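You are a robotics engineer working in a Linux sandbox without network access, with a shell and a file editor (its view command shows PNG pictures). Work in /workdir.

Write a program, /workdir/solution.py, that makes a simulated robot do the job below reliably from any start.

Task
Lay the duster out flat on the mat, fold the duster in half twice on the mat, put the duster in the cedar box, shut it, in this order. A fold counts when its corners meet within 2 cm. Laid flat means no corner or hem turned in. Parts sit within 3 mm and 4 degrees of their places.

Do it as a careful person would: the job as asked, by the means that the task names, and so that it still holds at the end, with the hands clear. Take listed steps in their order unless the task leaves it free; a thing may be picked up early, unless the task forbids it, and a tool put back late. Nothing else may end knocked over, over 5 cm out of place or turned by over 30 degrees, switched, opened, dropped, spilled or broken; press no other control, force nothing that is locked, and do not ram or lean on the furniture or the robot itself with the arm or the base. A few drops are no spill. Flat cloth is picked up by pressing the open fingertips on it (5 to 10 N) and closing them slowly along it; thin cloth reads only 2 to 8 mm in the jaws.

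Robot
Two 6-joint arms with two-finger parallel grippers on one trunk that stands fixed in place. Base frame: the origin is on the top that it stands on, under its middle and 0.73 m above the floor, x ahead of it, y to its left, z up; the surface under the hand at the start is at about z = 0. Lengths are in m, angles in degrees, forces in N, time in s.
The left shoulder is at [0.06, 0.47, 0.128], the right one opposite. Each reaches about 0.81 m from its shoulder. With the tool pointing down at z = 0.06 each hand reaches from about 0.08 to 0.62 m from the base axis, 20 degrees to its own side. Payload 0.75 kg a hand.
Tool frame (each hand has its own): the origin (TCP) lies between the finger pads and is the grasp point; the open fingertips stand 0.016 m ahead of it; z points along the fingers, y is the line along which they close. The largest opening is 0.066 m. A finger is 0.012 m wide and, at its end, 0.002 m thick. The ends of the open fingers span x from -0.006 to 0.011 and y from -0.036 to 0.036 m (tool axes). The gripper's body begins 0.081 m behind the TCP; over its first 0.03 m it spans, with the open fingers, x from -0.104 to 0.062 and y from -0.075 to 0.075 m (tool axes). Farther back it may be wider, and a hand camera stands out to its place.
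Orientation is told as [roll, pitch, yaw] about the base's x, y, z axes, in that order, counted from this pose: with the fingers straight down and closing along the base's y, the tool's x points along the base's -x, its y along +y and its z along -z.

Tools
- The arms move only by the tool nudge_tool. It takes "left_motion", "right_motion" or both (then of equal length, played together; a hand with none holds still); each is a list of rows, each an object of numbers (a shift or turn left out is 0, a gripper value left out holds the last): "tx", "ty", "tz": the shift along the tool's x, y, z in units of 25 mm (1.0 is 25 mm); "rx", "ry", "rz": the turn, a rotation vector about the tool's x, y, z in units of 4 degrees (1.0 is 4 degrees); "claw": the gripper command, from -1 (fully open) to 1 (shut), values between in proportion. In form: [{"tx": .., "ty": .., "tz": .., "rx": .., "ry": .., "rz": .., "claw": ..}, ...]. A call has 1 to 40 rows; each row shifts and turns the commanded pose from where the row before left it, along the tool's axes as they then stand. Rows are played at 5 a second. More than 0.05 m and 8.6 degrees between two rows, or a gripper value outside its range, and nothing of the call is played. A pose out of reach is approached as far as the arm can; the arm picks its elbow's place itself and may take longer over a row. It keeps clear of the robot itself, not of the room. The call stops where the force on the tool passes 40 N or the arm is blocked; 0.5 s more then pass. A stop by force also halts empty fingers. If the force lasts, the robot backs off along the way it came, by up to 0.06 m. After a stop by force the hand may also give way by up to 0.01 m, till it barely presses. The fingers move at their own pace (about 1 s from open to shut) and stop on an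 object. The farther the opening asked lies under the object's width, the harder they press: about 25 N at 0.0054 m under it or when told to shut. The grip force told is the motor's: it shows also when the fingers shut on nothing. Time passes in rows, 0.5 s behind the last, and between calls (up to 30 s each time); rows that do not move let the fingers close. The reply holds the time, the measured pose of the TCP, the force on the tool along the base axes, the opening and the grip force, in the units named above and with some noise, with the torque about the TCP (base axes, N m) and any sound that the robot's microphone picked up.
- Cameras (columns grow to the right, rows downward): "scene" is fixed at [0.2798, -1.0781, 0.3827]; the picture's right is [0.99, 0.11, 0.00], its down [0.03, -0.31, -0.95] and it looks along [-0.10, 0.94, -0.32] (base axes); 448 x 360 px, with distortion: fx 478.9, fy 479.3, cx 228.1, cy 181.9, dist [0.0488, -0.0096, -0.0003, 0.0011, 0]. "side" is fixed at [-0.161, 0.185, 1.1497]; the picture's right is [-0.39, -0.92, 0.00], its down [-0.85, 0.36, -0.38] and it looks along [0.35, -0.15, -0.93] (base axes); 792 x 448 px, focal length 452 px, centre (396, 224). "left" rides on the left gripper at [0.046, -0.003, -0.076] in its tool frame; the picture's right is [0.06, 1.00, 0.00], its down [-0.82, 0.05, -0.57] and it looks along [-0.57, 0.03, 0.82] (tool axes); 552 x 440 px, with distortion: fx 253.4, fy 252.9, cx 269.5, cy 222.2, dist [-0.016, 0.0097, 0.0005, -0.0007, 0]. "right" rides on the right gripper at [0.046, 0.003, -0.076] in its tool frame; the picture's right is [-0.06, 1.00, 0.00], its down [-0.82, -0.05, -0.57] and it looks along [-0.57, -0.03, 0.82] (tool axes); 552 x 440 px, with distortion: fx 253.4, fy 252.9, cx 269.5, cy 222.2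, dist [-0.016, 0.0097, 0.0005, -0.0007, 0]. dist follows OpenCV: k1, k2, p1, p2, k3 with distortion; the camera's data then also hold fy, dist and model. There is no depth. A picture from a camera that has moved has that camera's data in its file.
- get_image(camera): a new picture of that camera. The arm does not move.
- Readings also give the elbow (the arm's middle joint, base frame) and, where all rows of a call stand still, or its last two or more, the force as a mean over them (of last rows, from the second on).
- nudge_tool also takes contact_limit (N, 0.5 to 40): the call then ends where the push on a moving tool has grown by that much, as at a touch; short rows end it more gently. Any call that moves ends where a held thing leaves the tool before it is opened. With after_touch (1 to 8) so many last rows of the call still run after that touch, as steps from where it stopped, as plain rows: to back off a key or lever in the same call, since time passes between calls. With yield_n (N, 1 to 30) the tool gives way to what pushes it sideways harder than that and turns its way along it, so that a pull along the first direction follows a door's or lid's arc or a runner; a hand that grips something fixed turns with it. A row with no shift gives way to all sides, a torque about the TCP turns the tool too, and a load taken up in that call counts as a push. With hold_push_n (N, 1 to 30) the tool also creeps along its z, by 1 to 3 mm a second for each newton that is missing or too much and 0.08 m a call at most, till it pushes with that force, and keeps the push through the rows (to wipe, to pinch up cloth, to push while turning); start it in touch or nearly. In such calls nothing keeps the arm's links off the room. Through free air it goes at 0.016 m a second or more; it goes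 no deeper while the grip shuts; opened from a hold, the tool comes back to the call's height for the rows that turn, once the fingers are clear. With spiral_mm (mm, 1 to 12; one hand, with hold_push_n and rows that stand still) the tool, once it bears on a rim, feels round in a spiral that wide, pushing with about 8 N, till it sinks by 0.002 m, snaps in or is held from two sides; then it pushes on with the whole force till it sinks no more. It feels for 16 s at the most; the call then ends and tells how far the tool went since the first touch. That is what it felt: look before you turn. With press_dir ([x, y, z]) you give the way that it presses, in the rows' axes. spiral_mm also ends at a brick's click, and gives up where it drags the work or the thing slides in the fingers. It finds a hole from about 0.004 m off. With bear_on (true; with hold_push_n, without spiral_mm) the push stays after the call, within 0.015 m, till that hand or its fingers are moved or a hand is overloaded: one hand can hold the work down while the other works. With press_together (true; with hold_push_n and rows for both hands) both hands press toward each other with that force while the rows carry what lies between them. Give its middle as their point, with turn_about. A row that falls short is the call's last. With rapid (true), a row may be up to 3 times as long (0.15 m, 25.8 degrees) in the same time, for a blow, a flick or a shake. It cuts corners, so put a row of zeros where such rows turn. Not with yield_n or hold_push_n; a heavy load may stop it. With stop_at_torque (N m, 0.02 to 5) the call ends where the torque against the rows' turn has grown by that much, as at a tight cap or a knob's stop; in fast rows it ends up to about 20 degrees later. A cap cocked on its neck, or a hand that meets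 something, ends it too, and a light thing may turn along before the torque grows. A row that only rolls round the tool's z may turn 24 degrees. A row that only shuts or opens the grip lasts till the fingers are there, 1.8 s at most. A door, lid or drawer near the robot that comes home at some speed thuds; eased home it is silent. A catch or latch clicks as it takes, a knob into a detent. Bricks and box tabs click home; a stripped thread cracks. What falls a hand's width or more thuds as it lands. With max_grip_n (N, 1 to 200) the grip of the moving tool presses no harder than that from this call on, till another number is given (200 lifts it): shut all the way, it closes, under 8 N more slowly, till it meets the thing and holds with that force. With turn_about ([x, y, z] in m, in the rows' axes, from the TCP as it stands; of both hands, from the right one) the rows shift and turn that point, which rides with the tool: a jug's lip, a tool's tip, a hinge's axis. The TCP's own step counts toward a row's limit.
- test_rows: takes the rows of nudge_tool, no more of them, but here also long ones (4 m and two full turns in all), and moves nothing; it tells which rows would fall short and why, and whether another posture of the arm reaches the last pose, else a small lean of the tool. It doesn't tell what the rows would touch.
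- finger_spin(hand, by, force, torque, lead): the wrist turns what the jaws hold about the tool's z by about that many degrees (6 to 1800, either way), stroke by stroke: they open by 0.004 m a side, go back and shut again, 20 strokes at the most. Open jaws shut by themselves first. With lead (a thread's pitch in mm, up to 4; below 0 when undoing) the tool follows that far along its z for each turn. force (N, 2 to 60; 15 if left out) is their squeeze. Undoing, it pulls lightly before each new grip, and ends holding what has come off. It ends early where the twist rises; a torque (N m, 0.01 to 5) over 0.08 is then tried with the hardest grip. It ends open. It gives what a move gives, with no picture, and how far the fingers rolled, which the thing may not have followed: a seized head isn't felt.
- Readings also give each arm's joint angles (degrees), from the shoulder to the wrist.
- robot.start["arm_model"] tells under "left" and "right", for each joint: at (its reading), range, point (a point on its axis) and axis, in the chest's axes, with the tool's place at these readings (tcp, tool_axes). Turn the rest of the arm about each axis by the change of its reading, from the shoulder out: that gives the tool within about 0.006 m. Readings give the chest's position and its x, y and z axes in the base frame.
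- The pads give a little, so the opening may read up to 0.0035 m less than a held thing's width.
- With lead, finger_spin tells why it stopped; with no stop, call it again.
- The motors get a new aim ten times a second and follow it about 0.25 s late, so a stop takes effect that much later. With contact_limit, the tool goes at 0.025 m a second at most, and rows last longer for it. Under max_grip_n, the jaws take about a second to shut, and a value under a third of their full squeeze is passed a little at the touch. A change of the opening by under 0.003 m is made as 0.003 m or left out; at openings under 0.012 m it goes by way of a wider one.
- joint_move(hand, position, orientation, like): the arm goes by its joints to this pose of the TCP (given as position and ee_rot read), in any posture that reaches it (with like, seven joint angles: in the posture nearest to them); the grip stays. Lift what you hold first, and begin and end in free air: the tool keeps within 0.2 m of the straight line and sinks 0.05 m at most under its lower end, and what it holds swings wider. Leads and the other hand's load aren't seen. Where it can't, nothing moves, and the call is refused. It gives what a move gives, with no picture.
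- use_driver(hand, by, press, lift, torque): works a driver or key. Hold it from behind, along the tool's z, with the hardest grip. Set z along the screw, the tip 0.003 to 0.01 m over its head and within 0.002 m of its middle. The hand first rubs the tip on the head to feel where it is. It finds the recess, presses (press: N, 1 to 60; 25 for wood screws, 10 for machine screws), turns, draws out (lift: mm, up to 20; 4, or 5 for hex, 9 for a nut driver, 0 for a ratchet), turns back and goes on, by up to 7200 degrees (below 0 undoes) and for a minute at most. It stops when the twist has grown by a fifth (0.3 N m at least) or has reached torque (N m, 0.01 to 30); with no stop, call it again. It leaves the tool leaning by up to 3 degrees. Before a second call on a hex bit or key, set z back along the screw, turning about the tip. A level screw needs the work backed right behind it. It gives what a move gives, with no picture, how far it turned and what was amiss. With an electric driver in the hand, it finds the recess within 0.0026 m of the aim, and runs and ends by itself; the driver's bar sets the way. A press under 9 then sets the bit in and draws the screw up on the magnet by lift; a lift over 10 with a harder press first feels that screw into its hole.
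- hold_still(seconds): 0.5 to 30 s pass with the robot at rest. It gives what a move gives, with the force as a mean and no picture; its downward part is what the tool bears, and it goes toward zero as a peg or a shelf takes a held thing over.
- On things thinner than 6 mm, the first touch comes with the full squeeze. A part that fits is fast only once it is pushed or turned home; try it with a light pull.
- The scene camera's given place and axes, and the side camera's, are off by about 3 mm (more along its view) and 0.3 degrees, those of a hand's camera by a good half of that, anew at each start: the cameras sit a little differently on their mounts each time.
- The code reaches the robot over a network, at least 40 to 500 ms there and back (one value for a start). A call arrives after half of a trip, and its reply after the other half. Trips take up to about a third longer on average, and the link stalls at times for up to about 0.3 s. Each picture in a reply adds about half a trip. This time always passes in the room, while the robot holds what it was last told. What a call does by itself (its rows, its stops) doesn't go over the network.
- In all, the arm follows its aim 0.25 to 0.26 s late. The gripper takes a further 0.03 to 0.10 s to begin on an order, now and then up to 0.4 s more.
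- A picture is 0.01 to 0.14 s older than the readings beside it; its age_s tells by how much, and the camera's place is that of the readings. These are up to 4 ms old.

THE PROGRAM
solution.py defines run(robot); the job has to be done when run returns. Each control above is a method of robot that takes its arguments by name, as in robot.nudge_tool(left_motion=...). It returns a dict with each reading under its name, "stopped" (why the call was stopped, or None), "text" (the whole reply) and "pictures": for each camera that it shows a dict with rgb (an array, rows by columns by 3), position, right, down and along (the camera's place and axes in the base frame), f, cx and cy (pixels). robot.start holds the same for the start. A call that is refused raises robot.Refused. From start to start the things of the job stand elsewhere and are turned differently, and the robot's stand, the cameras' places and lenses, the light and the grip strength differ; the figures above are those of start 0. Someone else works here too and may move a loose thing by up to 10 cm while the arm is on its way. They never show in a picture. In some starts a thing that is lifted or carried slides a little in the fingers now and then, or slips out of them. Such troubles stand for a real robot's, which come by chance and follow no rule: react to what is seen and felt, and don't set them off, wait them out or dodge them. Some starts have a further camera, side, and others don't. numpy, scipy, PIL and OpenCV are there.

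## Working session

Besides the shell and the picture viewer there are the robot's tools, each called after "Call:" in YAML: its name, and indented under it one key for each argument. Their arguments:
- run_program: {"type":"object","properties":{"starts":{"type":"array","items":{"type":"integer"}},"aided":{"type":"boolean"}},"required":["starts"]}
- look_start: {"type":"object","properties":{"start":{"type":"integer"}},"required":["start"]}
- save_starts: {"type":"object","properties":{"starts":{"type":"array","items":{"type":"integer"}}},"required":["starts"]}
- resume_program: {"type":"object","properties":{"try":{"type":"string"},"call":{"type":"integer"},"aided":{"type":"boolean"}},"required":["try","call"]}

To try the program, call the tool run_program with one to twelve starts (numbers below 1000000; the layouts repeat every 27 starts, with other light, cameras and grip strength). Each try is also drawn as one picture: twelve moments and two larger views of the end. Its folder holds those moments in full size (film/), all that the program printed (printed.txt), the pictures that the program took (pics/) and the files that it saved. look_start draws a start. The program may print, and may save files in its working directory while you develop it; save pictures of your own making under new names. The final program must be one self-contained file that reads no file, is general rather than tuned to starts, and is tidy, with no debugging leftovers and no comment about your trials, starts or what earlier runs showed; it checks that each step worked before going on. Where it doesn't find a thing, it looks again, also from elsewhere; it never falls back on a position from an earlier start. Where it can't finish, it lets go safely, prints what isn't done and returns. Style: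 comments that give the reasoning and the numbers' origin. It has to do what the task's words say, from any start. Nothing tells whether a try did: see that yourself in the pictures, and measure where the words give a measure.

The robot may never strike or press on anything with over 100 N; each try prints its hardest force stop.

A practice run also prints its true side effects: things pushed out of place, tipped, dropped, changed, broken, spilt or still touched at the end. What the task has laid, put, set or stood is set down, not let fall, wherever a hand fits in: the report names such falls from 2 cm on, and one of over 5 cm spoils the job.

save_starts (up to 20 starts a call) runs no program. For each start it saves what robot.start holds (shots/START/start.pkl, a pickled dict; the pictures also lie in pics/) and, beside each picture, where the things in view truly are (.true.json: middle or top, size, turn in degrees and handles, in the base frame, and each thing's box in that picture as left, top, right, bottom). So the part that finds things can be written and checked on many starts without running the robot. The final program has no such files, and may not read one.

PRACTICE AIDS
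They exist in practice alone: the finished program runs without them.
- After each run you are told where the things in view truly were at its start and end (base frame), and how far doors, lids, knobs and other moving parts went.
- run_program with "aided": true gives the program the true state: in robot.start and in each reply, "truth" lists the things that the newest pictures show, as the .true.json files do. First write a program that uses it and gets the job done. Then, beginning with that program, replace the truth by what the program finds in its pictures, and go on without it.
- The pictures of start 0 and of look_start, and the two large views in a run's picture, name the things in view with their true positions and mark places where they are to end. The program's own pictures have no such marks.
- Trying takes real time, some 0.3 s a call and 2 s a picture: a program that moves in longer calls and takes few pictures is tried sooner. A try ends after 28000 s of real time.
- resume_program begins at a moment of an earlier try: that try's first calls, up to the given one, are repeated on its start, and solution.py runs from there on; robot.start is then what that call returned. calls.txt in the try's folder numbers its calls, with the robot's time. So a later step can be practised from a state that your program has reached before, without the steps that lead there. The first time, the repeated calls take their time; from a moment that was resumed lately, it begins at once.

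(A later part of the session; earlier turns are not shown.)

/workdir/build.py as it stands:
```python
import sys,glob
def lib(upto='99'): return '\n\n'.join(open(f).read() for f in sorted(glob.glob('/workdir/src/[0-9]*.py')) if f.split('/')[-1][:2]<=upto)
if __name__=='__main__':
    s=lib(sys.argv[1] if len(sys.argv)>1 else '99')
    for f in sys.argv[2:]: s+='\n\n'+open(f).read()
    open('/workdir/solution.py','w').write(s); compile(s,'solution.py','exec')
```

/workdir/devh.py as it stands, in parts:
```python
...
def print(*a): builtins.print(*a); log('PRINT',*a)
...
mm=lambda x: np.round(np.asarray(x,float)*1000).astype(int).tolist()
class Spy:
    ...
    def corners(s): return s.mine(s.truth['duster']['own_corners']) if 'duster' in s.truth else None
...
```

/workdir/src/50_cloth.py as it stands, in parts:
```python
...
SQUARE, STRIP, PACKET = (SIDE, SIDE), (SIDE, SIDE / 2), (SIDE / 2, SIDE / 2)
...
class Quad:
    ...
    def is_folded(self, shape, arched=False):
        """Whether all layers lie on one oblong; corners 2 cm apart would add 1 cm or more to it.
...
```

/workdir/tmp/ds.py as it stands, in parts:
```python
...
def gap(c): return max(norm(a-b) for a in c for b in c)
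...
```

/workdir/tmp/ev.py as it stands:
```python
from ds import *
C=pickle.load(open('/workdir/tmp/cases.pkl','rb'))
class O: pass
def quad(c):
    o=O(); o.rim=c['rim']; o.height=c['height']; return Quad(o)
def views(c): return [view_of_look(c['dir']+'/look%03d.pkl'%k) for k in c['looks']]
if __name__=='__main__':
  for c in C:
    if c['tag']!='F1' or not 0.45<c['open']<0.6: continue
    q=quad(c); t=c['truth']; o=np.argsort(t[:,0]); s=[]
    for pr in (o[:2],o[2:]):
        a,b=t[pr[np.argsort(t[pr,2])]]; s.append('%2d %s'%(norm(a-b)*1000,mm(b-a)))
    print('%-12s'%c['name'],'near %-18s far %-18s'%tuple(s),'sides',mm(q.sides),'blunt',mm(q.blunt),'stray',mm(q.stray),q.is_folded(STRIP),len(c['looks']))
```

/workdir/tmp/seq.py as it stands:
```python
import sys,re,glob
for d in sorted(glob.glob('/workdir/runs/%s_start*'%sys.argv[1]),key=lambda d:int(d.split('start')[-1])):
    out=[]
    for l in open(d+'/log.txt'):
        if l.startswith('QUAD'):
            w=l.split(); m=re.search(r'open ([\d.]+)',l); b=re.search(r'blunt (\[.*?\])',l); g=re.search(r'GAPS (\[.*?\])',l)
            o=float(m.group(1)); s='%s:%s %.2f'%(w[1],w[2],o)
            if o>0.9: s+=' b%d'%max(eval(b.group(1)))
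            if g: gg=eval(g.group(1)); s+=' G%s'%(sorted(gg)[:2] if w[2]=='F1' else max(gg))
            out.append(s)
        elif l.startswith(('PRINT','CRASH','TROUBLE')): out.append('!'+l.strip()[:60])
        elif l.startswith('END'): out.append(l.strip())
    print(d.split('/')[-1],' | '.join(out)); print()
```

```bash
cd /workdir/tmp && cat > lst.py <<'E'
from ev import *
for i,c in enumerate(C):
    if c['tag']=='F1': continue
    t=c['truth']; 
    if gap(t)>0.045: continue
    q=quad(c); o=np.argsort(t[:,2])
    rel=t[o]-np.r_[q.corners[0],0]
    print(i,'%-12s'%c['name'],'g%2d'%(gap(t)*1000),' '.join('%-14s'%str(mm(r)).replace(' ','') for r in rel),'sides',mm(q.sides),'bl',mm(q.blunt),'st',mm(q.stray),int(q.is_folded(PACKET,c['tag']=='box')),len(c['looks']))
E
python3 lst.py
```

```text
3 084:42 F2    g20 [2,13,1]       [9,1,1]        [-1,19,1]      [9,7,6]        sides [136, 142, 134, 142] bl [9, 2, 5, 8] st 7 1 1
4 084:42 box   g17 [10,-2,18]     [-1,4,20]      [4,10,23]      [10,13,26]     sides [125, 137, 137, 142] bl [8, 1, 6, 9] st 10 1 1
11 084:47 F2    g28 [9,24,1]       [19,6,1]       [3,23,3]       [24,4,6]       sides [144, 135, 135, 158] bl [19, 1, 4, 2] st 14 0 1
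12 084:47 box   g42 [4,-3,18]      [37,7,18]      [13,-2,20]     [-5,13,20]     sides [132, 138, 127, 133] bl [9, 12, 6, 0] st 8 1 1
14 085:43 F2    g12 [1,1,1]        [1,1,3]        [3,3,5]        [3,10,9]       sides [138, 145, 136, 133] bl [5, 3, 9, 2] st 7 1 1
16 091:49 F2    g22 [15,6,1]       [21,3,5]       [24,8,8]       [2,3,9]        sides [150, 133, 129, 142] bl [6, 5, 1, 3] st 8 0 1
18 091:50 F2    g26 [-4,10,2]      [5,3,2]        [19,-2,5]      [2,-2,11]      sides [133, 137, 135, 142] bl [4, 4, 3, 6] st 4 1 1
19 091:50 box   g29 [4,3,20]       [23,-7,20]     [-3,7,21]      [3,-1,28]      sides [140, 132, 121, 140] bl [4, 4, 1, 3] st 3 1 1
21 091:51 F2    g13 [1,4,1]        [1,-2,2]       [-1,3,3]       [5,1,13]       sides [137, 137, 135, 139] bl [5, 1, 3, 3] st 3 1 1
22 091:51 box   g11 [3,2,18]       [-1,4,19]      [0,0,19]       [6,-2,25]      sides [121, 139, 107, 134] bl [5, 5, 5, 3] st 4 1 1
24 091:52 F2    g14 [3,-1,1]       [2,0,2]        [-3,3,7]       [-2,6,13]      sides [139, 137, 136, 134] bl [3, 3, 3, 2] st 2 1 1
25 091:52 box   g17 [5,-2,18]      [1,1,22]       [-2,12,26]     [2,12,28]      sides [134, 135, 130, 143] bl [4, 1, 1, 11] st 9 1 1
27 091:53 F2    g14 [4,4,1]        [10,10,1]      [6,10,3]       [7,4,14]       sides [140, 133, 130, 140] bl [7, 3, 3, 3] st 5 1 1
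28 091:53 box   g13 [4,5,18]       [2,5,20]       [2,3,20]       [9,-3,28]      sides [137, 135, 130, 139] bl [11, 2, 0, 5] st 9 1 1
30 091:54 F2    g17 [17,2,1]       [20,-1,3]      [7,3,3]        [8,10,10]      sides [139, 139, 131, 137] bl [8, 5, 3, 3] st 5 1 1
31 091:54 box   g14 [10,-4,18]     [10,-5,21]     [-3,1,22]      [2,3,28]       sides [138, 134, 131, 135] bl [6, 2, 2, 3] st 4 1 1
33 091:56 F2    g19 [12,9,1]       [2,5,1]        [14,6,2]       [20,8,9]       sides [144, 133, 129, 138] bl [7, 6, 3, 0] st 7 0 1
34 091:56 box   g16 [10,-2,18]     [3,3,18]       [9,1,19]       [17,-1,26]     sides [141, 135, 125, 131] bl [9, 2, 1, 1] st 6 1 1
37 091:58 F2    g28 [10,3,1]       [15,1,2]       [-2,7,2]       [24,-6,3]      sides [137, 144, 116, 133] bl [7, 5, 7, 2] st 5 0 1
38 091:58 box   g28 [6,0,1]        [11,-1,2]      [-6,5,2]       [19,-8,3]      sides [135, 142, 119, 138] bl [5, 6, 5, 2] st 7 1 2
39 091:58 box   g27 [6,2,1]        [11,0,2]       [-6,5,2]       [19,-7,3]      sides [135, 141, 116, 138] bl [6, 6, 5, 2] st 7 1 1
40 091:58 box   g28 [6,0,1]        [-6,5,1]       [11,-2,2]      [19,-9,3]      sides [135, 140, 118, 138] bl [5, 7, 6, 2] st 7 1 1
42 091:58 F2    g 9 [7,0,1]        [8,0,3]        [-1,2,4]       [6,0,7]        sides [138, 141, 128, 133] bl [4, 7, 3, 1] st 4 1 1
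43 091:58 box   g 9 [3,0,18]       [4,-1,19]      [0,2,20]       [9,0,23]       sides [137, 134, 127, 135] bl [7, 5, 2, 2] st 5 1 1
45 091:59 F2    g15 [5,7,1]        [0,2,3]        [1,-1,4]       [5,1,15]       sides [138, 139, 133, 143] bl [2, 5, 2, 5] st 4 1 1
46 091:59 box   g15 [3,-3,18]      [-2,-3,20]     [-3,-3,21]     [3,-3,33]      sides [119, 143, 111, 131] bl [1, 5, 4, 2] st 4 1 1
48 095:60 F2    g23 [15,-1,1]      [3,10,1]       [-1,11,5]      [15,-3,15]     sides [140, 136, 133, 145] bl [11, 2, 2, 2] st 9 0 1
49 095:60 box   g20 [0,6,18]       [9,3,20]       [-4,8,22]      [13,0,30]      sides [133, 135, 126, 140] bl [9, 2, 2, 3] st 8 1 1
51 095:61 F2    g16 [-1,12,1]      [2,11,2]       [10,3,2]       [8,2,10]       sides [135, 139, 138, 143] bl [9, 2, 3, 4] st 6 1 1
52 095:61 box   g18 [6,10,18]      [1,10,19]      [11,4,19]      [14,0,27]      sides [135, 138, 120, 136] bl [14, 1, 3, 5] st 9 0 1
54 095:62 F2    g32 [-6,26,1]      [-7,24,3]      [11,-1,5]      [6,2,8]        sides [129, 135, 139, 157] bl [8, 3, 4, 20] st 17 0 1
56 095:63 F2    g33 [8,22,1]       [2,22,3]       [28,1,8]       [23,2,12]      sides [145, 136, 132, 156] bl [23, 1, 1, 4] st 17 0 1
58 095:65 F2    g31 [1,17,3]       [6,17,4]       [14,0,6]       [24,3,19]      sides [142, 136, 134, 151] bl [14, 2, 1, 3] st 11 0 1
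60 095:67 F2    g26 [-3,15,1]      [6,1,9]        [17,1,12]      [2,18,13]      sides [139, 136, 133, 149] bl [9, 2, 1, 3] st 6 0 1
62 095:68 F2    g15 [0,16,1]       [3,1,1]        [3,1,3]        [0,14,3]       sides [136, 139, 137, 147] bl [4, 4, 3, 7] st 6 0 1
64 095:69 F2    g33 [0,9,1]        [9,3,1]        [0,28,1]       [17,0,8]       sides [135, 140, 136, 146] bl [10, 4, 5, 1] st 7 0 1
65 095:69 box   g36 [-10,13,18]    [1,6,18]       [-10,31,18]    [9,0,24]       sides [130, 133, 119, 132] bl [11, 6, 10, 4] st 21 0 1
67 095:71 F2    g18 [3,12,1]       [1,10,3]       [0,3,6]        [12,0,11]      sides [139, 138, 133, 142] bl [6, 3, 2, 1] st 4 1 1
68 095:71 box   g17 [-1,8,18]      [-1,8,20]      [-2,6,23]      [12,1,27]      sides [135, 137, 121, 138] bl [9, 3, 5, 1] st 7 1 1
71 097:74 F2    g 8 [5,0,1]        [1,-1,3]       [6,4,4]        [3,6,7]        sides [139, 143, 134, 136] bl [2, 2, 7, 4] st 5 1 1
72 097:74 box   g21 [-5,-7,18]     [-6,-6,19]     [-4,14,21]     [0,12,24]      sides [124, 137, 129, 145] bl [15, 0, 1, 14] st 11 0 1
75 097:77 F2    g13 [0,-1,1]       [0,-1,3]       [0,1,13]       [1,3,14]       sides [135, 137, 136, 135] bl [3, 1, 3, 3] st 2 1 1
76 097:77 box   g14 [-5,3,18]      [-4,-2,19]     [2,0,30]       [-2,2,30]      sides [127, 135, 124, 134] bl [4, 3, 0, 5] st 3 1 1
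79 097:79 F2    g18 [15,1,2]       [11,0,4]       [1,13,4]       [5,11,4]       sides [140, 133, 118, 143] bl [13, 7, 3, 6] st 9 0 1
81 097:80 F2    g15 [2,-1,1]       [2,-1,3]       [11,-1,6]      [10,3,14]      sides [138, 142, 136, 132] bl [3, 2, 6, 2] st 4 1 1
82 097:80 box   g15 [2,-2,1]       [1,-2,3]       [8,-2,6]       [11,1,13]      sides [138, 136, 138, 136] bl [2, 3, 1, 2] st 1 1 2
83 097:80 box   g20 [0,-3,1]       [1,-2,3]       [8,-2,5]       [16,-4,13]     sides [141, 138, 140, 134] bl [3, 4, 1, 3] st 3 1 1
86 097:81 F2    g11 [11,2,1]       [5,2,3]        [6,2,4]        [1,6,5]        sides [138, 145, 137, 135] bl [5, 5, 3, 6] st 4 1 1
87 097:81 box   g14 [10,-3,18]     [7,-3,20]      [-1,6,22]      [2,4,23]       sides [124, 144, 110, 138] bl [6, 4, 6, 4] st 4 1 1
89 097:82 F2    g19 [5,1,1]        [1,0,6]        [1,5,7]        [2,11,18]      sides [139, 144, 135, 142] bl [4, 5, 8, 8] st 6 1 1
91 097:83 F2    g28 [29,-1,1]      [23,-1,3]      [1,2,6]        [13,4,10]      sides [146, 134, 126, 134] bl [4, 3, 1, 5] st 12 0 1
92 097:83 box   g30 [18,-2,19]     [22,-3,19]     [-7,7,21]      [5,5,27]       sides [133, 139, 133, 137] bl [12, 1, 2, 3] st 10 0 1
93 102:43 F2    g12 [1,-1,1]       [1,-1,3]       [3,1,5]        [3,8,9]        sides [138, 141, 136, 133] bl [4, 3, 7, 2] st 4 1 1
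94 102:43 box   g22 [1,-6,20]      [-1,-4,21]     [5,11,22]      [9,14,25]      sides [130, 137, 132, 141] bl [20, 1, 1, 14] st 17 0 1
96 103:84 F2    g22 [12,19,3]      [1,-2,5]       [7,3,13]       [6,5,14]       sides [135, 143, 137, 138] bl [4, 3, 5, 6] st 5 1 1
97 103:84 box   g14 [12,11,27]     [15,9,31]      [14,11,32]     [3,3,35]       sides [131, 137, 137, 143] bl [3, 2, 4, 10] st 9 1 1
99 103:85 F2    g27 [18,2,1]       [21,4,14]      [2,9,18]       [16,11,27]     sides [146, 139, 129, 144] bl [14, 5, 2, 7] st 11 0 1
101 103:86 F2    g15 [9,3,1]        [8,1,5]        [0,4,5]        [1,5,14]       sides [140, 138, 135, 136] bl [5, 2, 4, 2] st 3 1 1
102 103:86 box   g10 [9,-1,18]      [7,-2,21]      [0,4,21]       [6,1,27]       sides [142, 135, 129, 137] bl [7, 3, 3, 4] st 4 1 1
104 103:87 F2    g18 [7,7,1]        [0,4,3]        [18,-2,3]      [12,-1,13]     sides [140, 141, 136, 137] bl [6, 1, 6, 4] st 4 1 1
105 103:87 box   g25 [4,-1,18]      [-2,-2,20]     [13,2,21]      [15,13,31]     sides [136, 135, 137, 131] bl [3, 4, 0, 2] st 2 1 1
107 103:88 F2    g11 [5,8,1]        [0,7,2]        [2,0,3]        [0,3,10]       sides [139, 135, 137, 140] bl [5, 3, 1, 7] st 6 1 1
108 103:88 box   g12 [6,-4,18]      [3,-2,20]      [-1,-1,20]     [1,-1,29]      sides [124, 141, 106, 133] bl [3, 6, 4, 2] st 4 1 1
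111 103:90 F2    g18 [7,5,1]        [8,3,3]        [3,-1,4]       [6,6,19]       sides [137, 138, 135, 134] bl [3, 5, 1, 2] st 5 1 1
112 103:90 box   g15 [6,-3,18]      [0,2,22]       [8,-3,22]      [6,4,32]       sides [141, 132, 126, 138] bl [8, 3, 1, 2] st 5 1 1
114 103:91 F2    g 9 [3,3,1]        [9,0,3]        [0,2,4]        [9,3,8]        sides [138, 138, 133, 138] bl [4, 6, 1, 3] st 4 1 1
115 103:91 box   g15 [3,-2,18]      [4,-1,20]      [-1,3,21]      [14,4,26]      sides [133, 119, 127, 132] bl [5, 2, 20, 19] st 15 0 1
117 103:92 F2    g24 [0,12,1]       [9,0,1]        [12,12,3]      [20,5,13]      sides [140, 133, 132, 148] bl [9, 2, 6, 6] st 7 0 1
119 103:93 F2    g15 [0,-4,1]       [3,0,9]        [0,-3,11]      [7,0,14]       sides [137, 138, 137, 135] bl [3, 3, 4, 3] st 3 1 1
120 103:93 box   g18 [-2,-4,18]     [-2,8,27]      [1,1,27]       [9,5,30]       sides [131, 134, 132, 139] bl [3, 2, 1, 8] st 7 1 1
122 103:94 F2    g11 [2,1,1]        [-1,0,2]       [10,0,3]       [8,-3,6]       sides [140, 136, 135, 140] bl [4, 2, 2, 2] st 3 1 1
123 103:94 box   g12 [-1,-1,18]     [-1,3,20]      [9,-1,20]      [10,-2,23]     sides [132, 133, 124, 137] bl [5, 1, 2, 1] st 4 1 1
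125 103:95 F2    g13 [9,3,8]        [11,-1,8]      [1,5,15]       [11,1,20]      sides [140, 139, 135, 134] bl [4, 1, 4, 1] st 3 1 1
126 103:95 box   g33 [-9,3,29]      [-9,5,35]      [2,26,35]      [-9,33,45]     sides [119, 152, 155, 93] bl [4, 6, 11, 17] st 40 0 1
127 105:87 F2    g18 [7,8,1]        [0,5,3]        [18,-1,3]      [12,0,13]      sides [141, 137, 135, 138] bl [7, 1, 4, 1] st 5 1 1
128 106:87 F2    g18 [7,8,1]        [0,4,3]        [18,-1,3]      [12,0,13]      sides [141, 137, 135, 138] bl [6, 1, 4, 1] st 4 1 1
129 106:87 box   g17 [3,2,18]       [-1,-1,20]     [13,-4,20]     [10,0,33]      sides [133, 139, 127, 129] bl [12, 0, 3, 6] st 10 0 1
```

```bash
cd /workdir/tmp && python3 ds.py 103
```

```text
20
```

View /workdir/tmp/a.png

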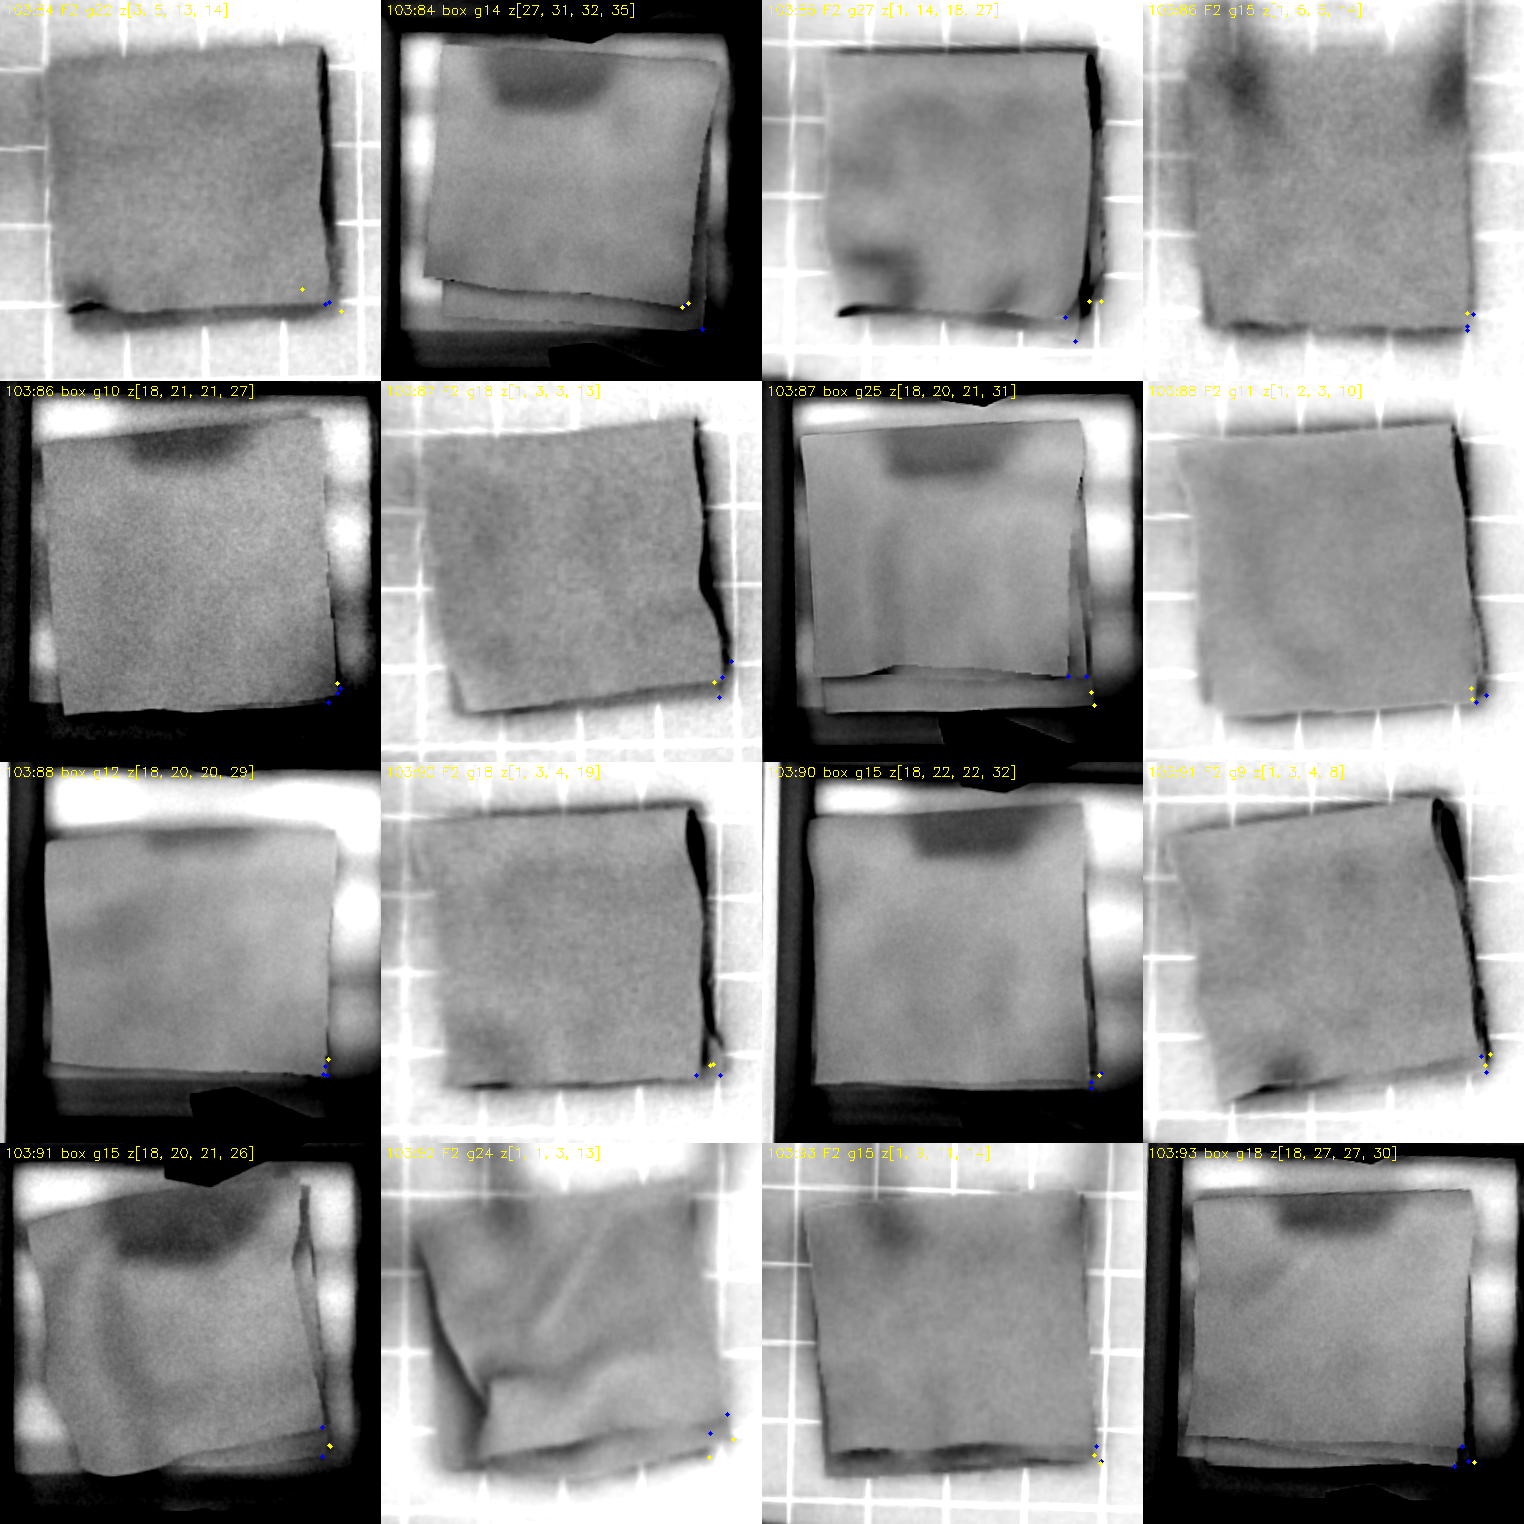

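```bash
cd /workdir/tmp && python3 ev.py; cd ..; python3 tmp/seq.py 103
```

```text
084:37 F1    near 12 [8, -3, 9]      far  5 [3, -5, 1]      sides [272, 135, 281, 135] blunt [2, 6, 1, 3] stray 4 True 1
084:39 F1    near 10 [3, -2, 10]     far  5 [1, -5, 1]      sides [269, 138, 277, 135] blunt [5, 3, 2, 1] stray 3 True 1
084:42 F1    near  6 [0, -6, 2]      far 10 [-1, -6, 8]     sides [273, 136, 272, 136] blunt [4, 1, 1, 12] stray 15 False 1
084:43 F1    near  2 [1, -2, 2]      far 13 [-6, -8, 9]     sides [267, 142, 277, 139] blunt [3, 5, 2, 3] stray 3 True 2
084:44 F1    near  9 [-9, 1, 2]      far 10 [-6, -3, 8]     sides [274, 138, 271, 137] blunt [4, 4, 3, 1] stray 3 True 2
084:45 F1    near  3 [2, -2, 2]      far  9 [1, -9, 2]      sides [265, 136, 277, 135] blunt [2, 1, 1, 2] stray 3 True 2
084:46 F1    near  5 [4, -4, 0]      far  4 [0, -4, 3]      sides [269, 135, 276, 136] blunt [3, 4, 4, 4] stray 3 True 2
084:47 F1    near  6 [-6, -1, 1]     far 11 [-10, -4, 3]    sides [272, 138, 276, 134] blunt [3, 5, 1, 2] stray 3 True 2
085:43 F1    near  2 [1, -2, 2]      far 13 [-6, -8, 9]     sides [268, 137, 275, 137] blunt [4, 4, 2, 4] stray 3 True 2
091:49 F1    near  7 [2, -2, 7]      far 30 [23, -20, 0]    sides [263, 137, 267, 136] blunt [4, 4, 10, 2] stray 8 True 2
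091:50 F1    near 10 [8, -6, 4]      far 21 [6, -21, 0]     sides [273, 135, 266, 138] blunt [9, 4, 15, 4] stray 13 False 2
091:51 F1    near  4 [-4, -1, 2]     far 10 [0, -8, 7]      sides [272, 138, 273, 139] blunt [6, 5, 3, 4] stray 5 True 2
091:52 F1    near  5 [-5, 1, 1]      far 13 [-9, -10, 2]    sides [273, 135, 273, 136] blunt [4, 9, 1, 6] stray 7 True 1
091:53 F1    near  7 [-7, 0, 3]      far 14 [-11, -2, 10]   sides [274, 137, 267, 137] blunt [4, 8, 1, 3] stray 5 True 1
091:54 F1    near 10 [3, -6, 8]      far  9 [1, -9, 2]      sides [264, 140, 279, 136] blunt [2, 1, 1, 3] stray 2 True 2
091:56 F1    near  3 [3, -2, 1]      far 16 [-7, -4, 14]    sides [266, 138, 273, 135] blunt [4, 8, 3, 2] stray 5 True 2
091:57 F1    near 13 [-1, 5, 12]     far 13 [-9, -1, 10]    sides [267, 139, 274, 137] blunt [2, 3, 7, 3] stray 6 True 2
091:58 F1    near  3 [-2, -2, 2]     far  7 [1, -5, 5]      sides [269, 135, 274, 136] blunt [3, 3, 4, 4] stray 3 True 2
091:58 F1    near  2 [-1, 0, 2]      far  8 [0, -4, 7]      sides [267, 138, 280, 138] blunt [2, 2, 2, 3] stray 2 True 2
091:59 F1    near 10 [-7, -8, 2]     far 11 [-7, -7, 5]     sides [275, 139, 266, 135] blunt [4, 6, 0, 1] stray 4 True 2
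095:60 F1    near  7 [-4, -1, 6]     far 14 [-5, -8, 11]    sides [268, 135, 275, 136] blunt [5, 6, 3, 2] stray 6 True 2
095:61 F1    near 11 [1, -5, 10]     far 17 [-9, -6, 14]    sides [274, 135, 276, 136] blunt [6, 9, 3, 3] stray 8 True 2
095:62 F1    near  4 [0, -3, 4]      far  3 [3, 2, 1]       sides [268, 133, 276, 135] blunt [4, 3, 3, 3] stray 5 True 2
095:63 F1    near  6 [-6, -3, 2]     far 12 [8, 10, 0]      sides [276, 133, 274, 136] blunt [4, 9, 1, 6] stray 7 True 2
095:65 F1    near  8 [7, 0, 4]       far 25 [16, -20, 0]    sides [273, 136, 274, 136] blunt [6, 6, 5, 3] stray 5 True 2
095:67 F1    near 18 [5, 6, 17]      far  6 [4, -5, 1]      sides [267, 141, 279, 140] blunt [4, 3, 3, 3] stray 3 True 2
095:68 F1    near  4 [0, -4, 2]      far 13 [-7, -5, 11]    sides [267, 136, 277, 137] blunt [2, 4, 3, 2] stray 4 True 2
095:69 F1    near 20 [2, -20, 0]     far 11 [0, -7, 9]      sides [268, 137, 270, 131] blunt [4, 5, 1, 1] stray 5 True 2
095:71 F1    near  4 [-3, -3, 1]     far  7 [2, 7, 0]       sides [265, 138, 279, 136] blunt [3, 2, 1, 4] stray 5 True 2
097:72 F1    near  3 [2, -2, 1]      far  6 [6, 0, 3]       sides [274, 134, 277, 136] blunt [4, 6, 9, 6] stray 7 True 1
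097:74 F1    near  6 [-6, -1, 2]     far  9 [-6, -6, 5]     sides [273, 139, 277, 134] blunt [1, 5, 1, 4] stray 3 True 2
097:76 F1    near 16 [12, -10, 5]    far 26 [-14, -23, 1]   sides [279, 134, 280, 133] blunt [8, 15, 11, 4] stray 13 False 2
097:77 F1    near  3 [-2, 2, 1]      far  8 [1, 8, 0]       sides [265, 138, 277, 135] blunt [4, 2, 1, 3] stray 5 True 1
097:78 F1    near  7 [-7, -1, 2]     far 13 [-5, -12, 4]    sides [278, 139, 276, 136] blunt [4, 6, 0, 1] stray 4 True 2
097:79 F1    near  6 [-6, -2, 2]     far  9 [-6, -7, 2]     sides [275, 137, 274, 138] blunt [4, 7, 3, 4] stray 5 True 2
097:80 F1    near  2 [-1, -1, 2]     far  7 [-3, -6, 3]     sides [269, 135, 273, 137] blunt [4, 2, 1, 2] stray 3 True 2
097:81 F1    near  8 [-8, -1, 1]     far 10 [7, 8, 0]       sides [274, 135, 274, 136] blunt [2, 9, 3, 4] stray 6 True 2
097:82 F1    near  9 [-7, 0, 6]      far  8 [-5, -6, 3]     sides [273, 139, 274, 137] blunt [3, 6, 1, 3] stray 4 True 2
097:83 F1    near  7 [-7, -2, 1]     far  7 [-5, -5, 1]     sides [269, 137, 276, 133] blunt [2, 3, 1, 3] stray 3 True 2
103:84 F1    near 21 [-8, -20, 4]    far  8 [1, 8, 0]       sides [271, 139, 281, 137] blunt [4, 3, 2, 3] stray 3 True 2
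103:85 F1    near 13 [1, 1, 13]      far  8 [0, -8, 1]      sides [267, 140, 276, 138] blunt [5, 3, 1, 5] stray 4 True 2
103:86 F1    near  5 [-2, -2, 5]     far 11 [-6, -10, 2]    sides [269, 136, 277, 136] blunt [4, 6, 3, 4] stray 4 True 1
103:87 F1    near 10 [-10, -2, 2]    far 13 [-10, -7, 5]    sides [275, 138, 275, 137] blunt [2, 7, 2, 3] stray 5 True 2
103:88 F1    near  8 [-8, -1, 2]     far 12 [-7, -10, 4]    sides [275, 136, 274, 139] blunt [2, 7, 2, 3] stray 6 True 2
103:89 F1    near  9 [9, 2, 0]       far 23 [12, 20, 3]     sides [281, 139, 273, 135] blunt [5, 14, 1, 2] stray 12 False 2
103:90 F1    near  4 [2, -2, 4]      far 11 [2, 11, 0]      sides [269, 134, 278, 138] blunt [3, 3, 1, 4] stray 3 True 1
103:91 F1    near  7 [5, -5, 1]      far  5 [1, -5, 1]      sides [268, 140, 281, 137] blunt [4, 4, 5, 3] stray 3 True 2
103:92 F1    near 11 [10, -3, 5]     far 17 [14, -10, 0]    sides [273, 134, 277, 135] blunt [5, 4, 6, 3] stray 4 True 2
103:93 F1    near 11 [1, 5, 10]      far  8 [2, -8, 0]      sides [275, 135, 278, 134] blunt [6, 4, 1, 2] stray 4 True 1
103:94 F1    near  8 [8, -2, 1]      far  5 [3, -4, 1]      sides [274, 136, 274, 135] blunt [5, 5, 3, 2] stray 3 True 1
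103:95 F1    near  3 [2, -3, 0]      far  5 [3, -4, 2]      sides [269, 138, 274, 135] blunt [4, 2, 3, 2] stray 4 True 2
103_start84 1:start 0.37 | 2:corner 0.43 | 3:ends 0.52 | 4:hem 0.59 | 5:hem-m 0.58 | 6:hem 0.91 b24 | 7:hem 0.96 b19 | 8:iron 0.95 b41 | 9:iron 0.96 b32 | 10:hem 0.97 b10 | 11:hem 1.00 b22 | 12:iron 1.01 b18 | 13:iron 1.02 b21 | 14:flip 0.85 | 15:hem 1.01 b13 | 16:iron 1.02 b14 | 17:flip 0.79 | 18:hem 1.03 b6 | 19:slide 1.03 b4 | 20:slide 1.03 b4 | 21:F1 0.53 G[8, 22] | 22:F2 0.27 G23 | 23:box 0.26 G14 | !PRINT Done: the duster is folded twice and lies in the shut  | END t1070 #620

103_start85 1:start 0.36 | 2:corner 0.53 | 3:ends 0.55 | 4:hem 0.50 | 5:ends 0.42 | 6:hem 0.78 | 7:hem 0.98 b14 | 8:iron 0.98 b15 | 9:hem 0.98 b8 | 10:iron 0.99 b14 | 11:flip 0.84 | 12:hem 1.02 b6 | 13:hem 1.02 b7 | 14:F1 0.53 G[8, 13] | 15:F2 0.27 G28 | !PRINT Starting over: the fold's corners do not meet. | 16:F2 0.27 G28 | 17:corner 0.37 | 18:corner-m 0.38 | 19:ends 0.37 | !CRASH Traceback (most recent call last): | END t936 #463

103_start86 1:start 0.29 | 2:corner 0.41 | 3:ends 0.48 | 4:hem 1.02 b5 | 5:hem 1.02 b3 | 6:F1 0.52 G[6, 12] | 7:F2 0.26 G15 | 8:box 0.26 G11 | !PRINT Done: the duster is folded twice and lies in the shut  | END t468 #249

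103_start87 1:start 0.37 | 2:corner 0.52 | 3:ends 0.58 | 4:hem 1.01 b3 | 5:hem 1.02 b3 | 6:F1 0.53 G[10, 13] | 7:F2 0.27 G19 | 8:box 0.26 G25 | !PRINT Done: the duster is folded twice and lies in the shut  | END t362 #234

103_start88 1:start 0.32 | 2:corner 0.40 | 3:ends 0.55 | 4:hem 1.03 b4 | 5:hem 1.04 b3 | 6:F1 0.53 G[8, 13] | 7:F2 0.27 G11 | 8:box 0.22 G12 | !PRINT Done: the duster is folded twice and lies in the shut  | END t485 #259

103_start89 1:start 0.27 | 2:corner 0.39 | 3:ends 0.49 | 4:hem-x 0.51 | 5:ends 0.50 | 6:hem 1.00 b7 | 7:hem 1.02 b4 | 8:F1 0.53 G[9, 24] | !PRINT Starting over: the fold's corners do not meet. | 9:F1 0.53 G[9, 24] | 10:ends 0.37 | 11:corner 0.40 | 12:ends 0.37 | 13:corner 0.34 | 14:ends 0.38 | 15:hem-x 0.28 | 16:corner 0.30 | 17:ends 0.33 | 18:corner 0.33 | !CRASH Traceback (most recent call last): | END t941 #423

103_start90 1:start 0.35 | 2:corner 0.43 | 3:ends 0.54 | 4:hem-m 0.54 | 5:hem 0.90 | 6:hem 1.04 b3 | 7:hem 1.04 b4 | 8:F1 0.52 G[5, 11] | 9:F2 0.26 G18 | 10:box 0.25 G16 | !PRINT Done: the duster is folded twice and lies in the shut  | END t473 #287

103_start91 1:start 0.36 | 2:corner 0.38 | 3:ends 0.32 | 4:corner 0.36 | 5:ends 0.33 | 6:hem-x 0.31 | 7:corner 0.34 | 8:ends 0.43 | 9:hem 0.51 | 10:hem-m 0.51 | 11:ends 0.52 | 12:hem 1.01 b21 | 13:iron 1.02 b7 | 14:iron 1.01 b10 | 15:flip 0.86 | 16:hem 1.03 b8 | 17:slide 1.03 b6 | 18:slide 1.03 b4 | 19:F1 0.53 G[5, 7] | 20:F2 0.26 G10 | 21:box 0.22 G16 | !PRINT Starting over: the duster came unfolded in the box. | 22:box 0.24 G16 | 23:fetch 0.39 | !CRASH Traceback (most recent call last): | END t969 #574

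103_start92 1:start 0.39 | 2:corner 0.42 | 3:ends 0.47 | 4:hem 0.42 | 5:hem-m 0.45 | 6:corner 0.47 | 7:corner 0.42 | 8:ends 0.50 | 9:hem 0.83 | 10:hem 0.83 | 11:hem 0.97 b10 | 12:hem 1.01 b7 | 13:slide 1.02 b4 | 14:slide 1.02 b5 | 15:slide 1.02 b13 | 16:iron 1.01 b4 | 17:iron 1.01 b6 | 18:F1 0.52 G[12, 17] | 19:F2 0.27 G24 | !PRINT Starting over: the fold's corners do not meet. | 20:F2 0.27 G24 | 21:corner 0.44 | 22:ends-m 0.51 | !CRASH Traceback (most recent call last): | END t968 #526

103_start93 1:start 0.34 | 2:corner 0.30 | 3:ends 0.39 | 4:hem 0.66 | 5:hem 0.64 | 6:hem 0.74 | 7:corner 0.55 | 8:ends 0.54 | 9:hem 0.57 | 10:hem 0.80 | 11:hem 0.98 b8 | 12:slide 1.02 b6 | 13:slide 1.03 b7 | 14:slide 1.02 b6 | 15:slide 1.03 b5 | 16:F1 0.52 G[8, 11] | 17:F2 0.26 G15 | 18:box 0.25 G19 | !PRINT Done: the duster is folded twice and lies in the shut  | END t912 #534

103_start94 1:start 0.30 | 2:corner 0.54 | 3:ends 0.55 | 4:hem 0.92 b50 | 5:hem 1.03 b3 | 6:hem 1.03 b4 | 7:F1 0.52 G[5, 8] | 8:F2 0.27 G11 | 9:box 0.24 G12 | !PRINT Done: the duster is folded twice and lies in the shut  | END t460 #264

103_start95 1:start 0.33 | 2:corner 0.32 | 3:ends 0.33 | 4:corner 0.39 | 5:ends 0.37 | 6:hem 0.74 | 7:hem 0.97 b16 | 8:iron 0.97 b12 | 9:flip 0.87 | 10:hem 1.04 b5 | 11:hem 1.04 b4 | 12:slide 1.03 b4 | 13:slide 1.04 b4 | 14:F1-m 0.93 b8 | !PRINT Starting over: the fold's corners do not meet. | 15:F1-m 0.94 b8 | 16:hem 1.03 b5 | 17:hem 1.03 b4 | 18:F1 0.52 G[4, 5] | 19:F2 0.26 G14 | !PRINT Starting over: the duster is not wholly in the box. | 20:box 0.18 G34 | 21:fetch 0.34 | 22:corner 0.48 | 23:ends 0.45 | 24:corner 0.39 | !CRASH Traceback (most recent call last): | END t947 #532
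```

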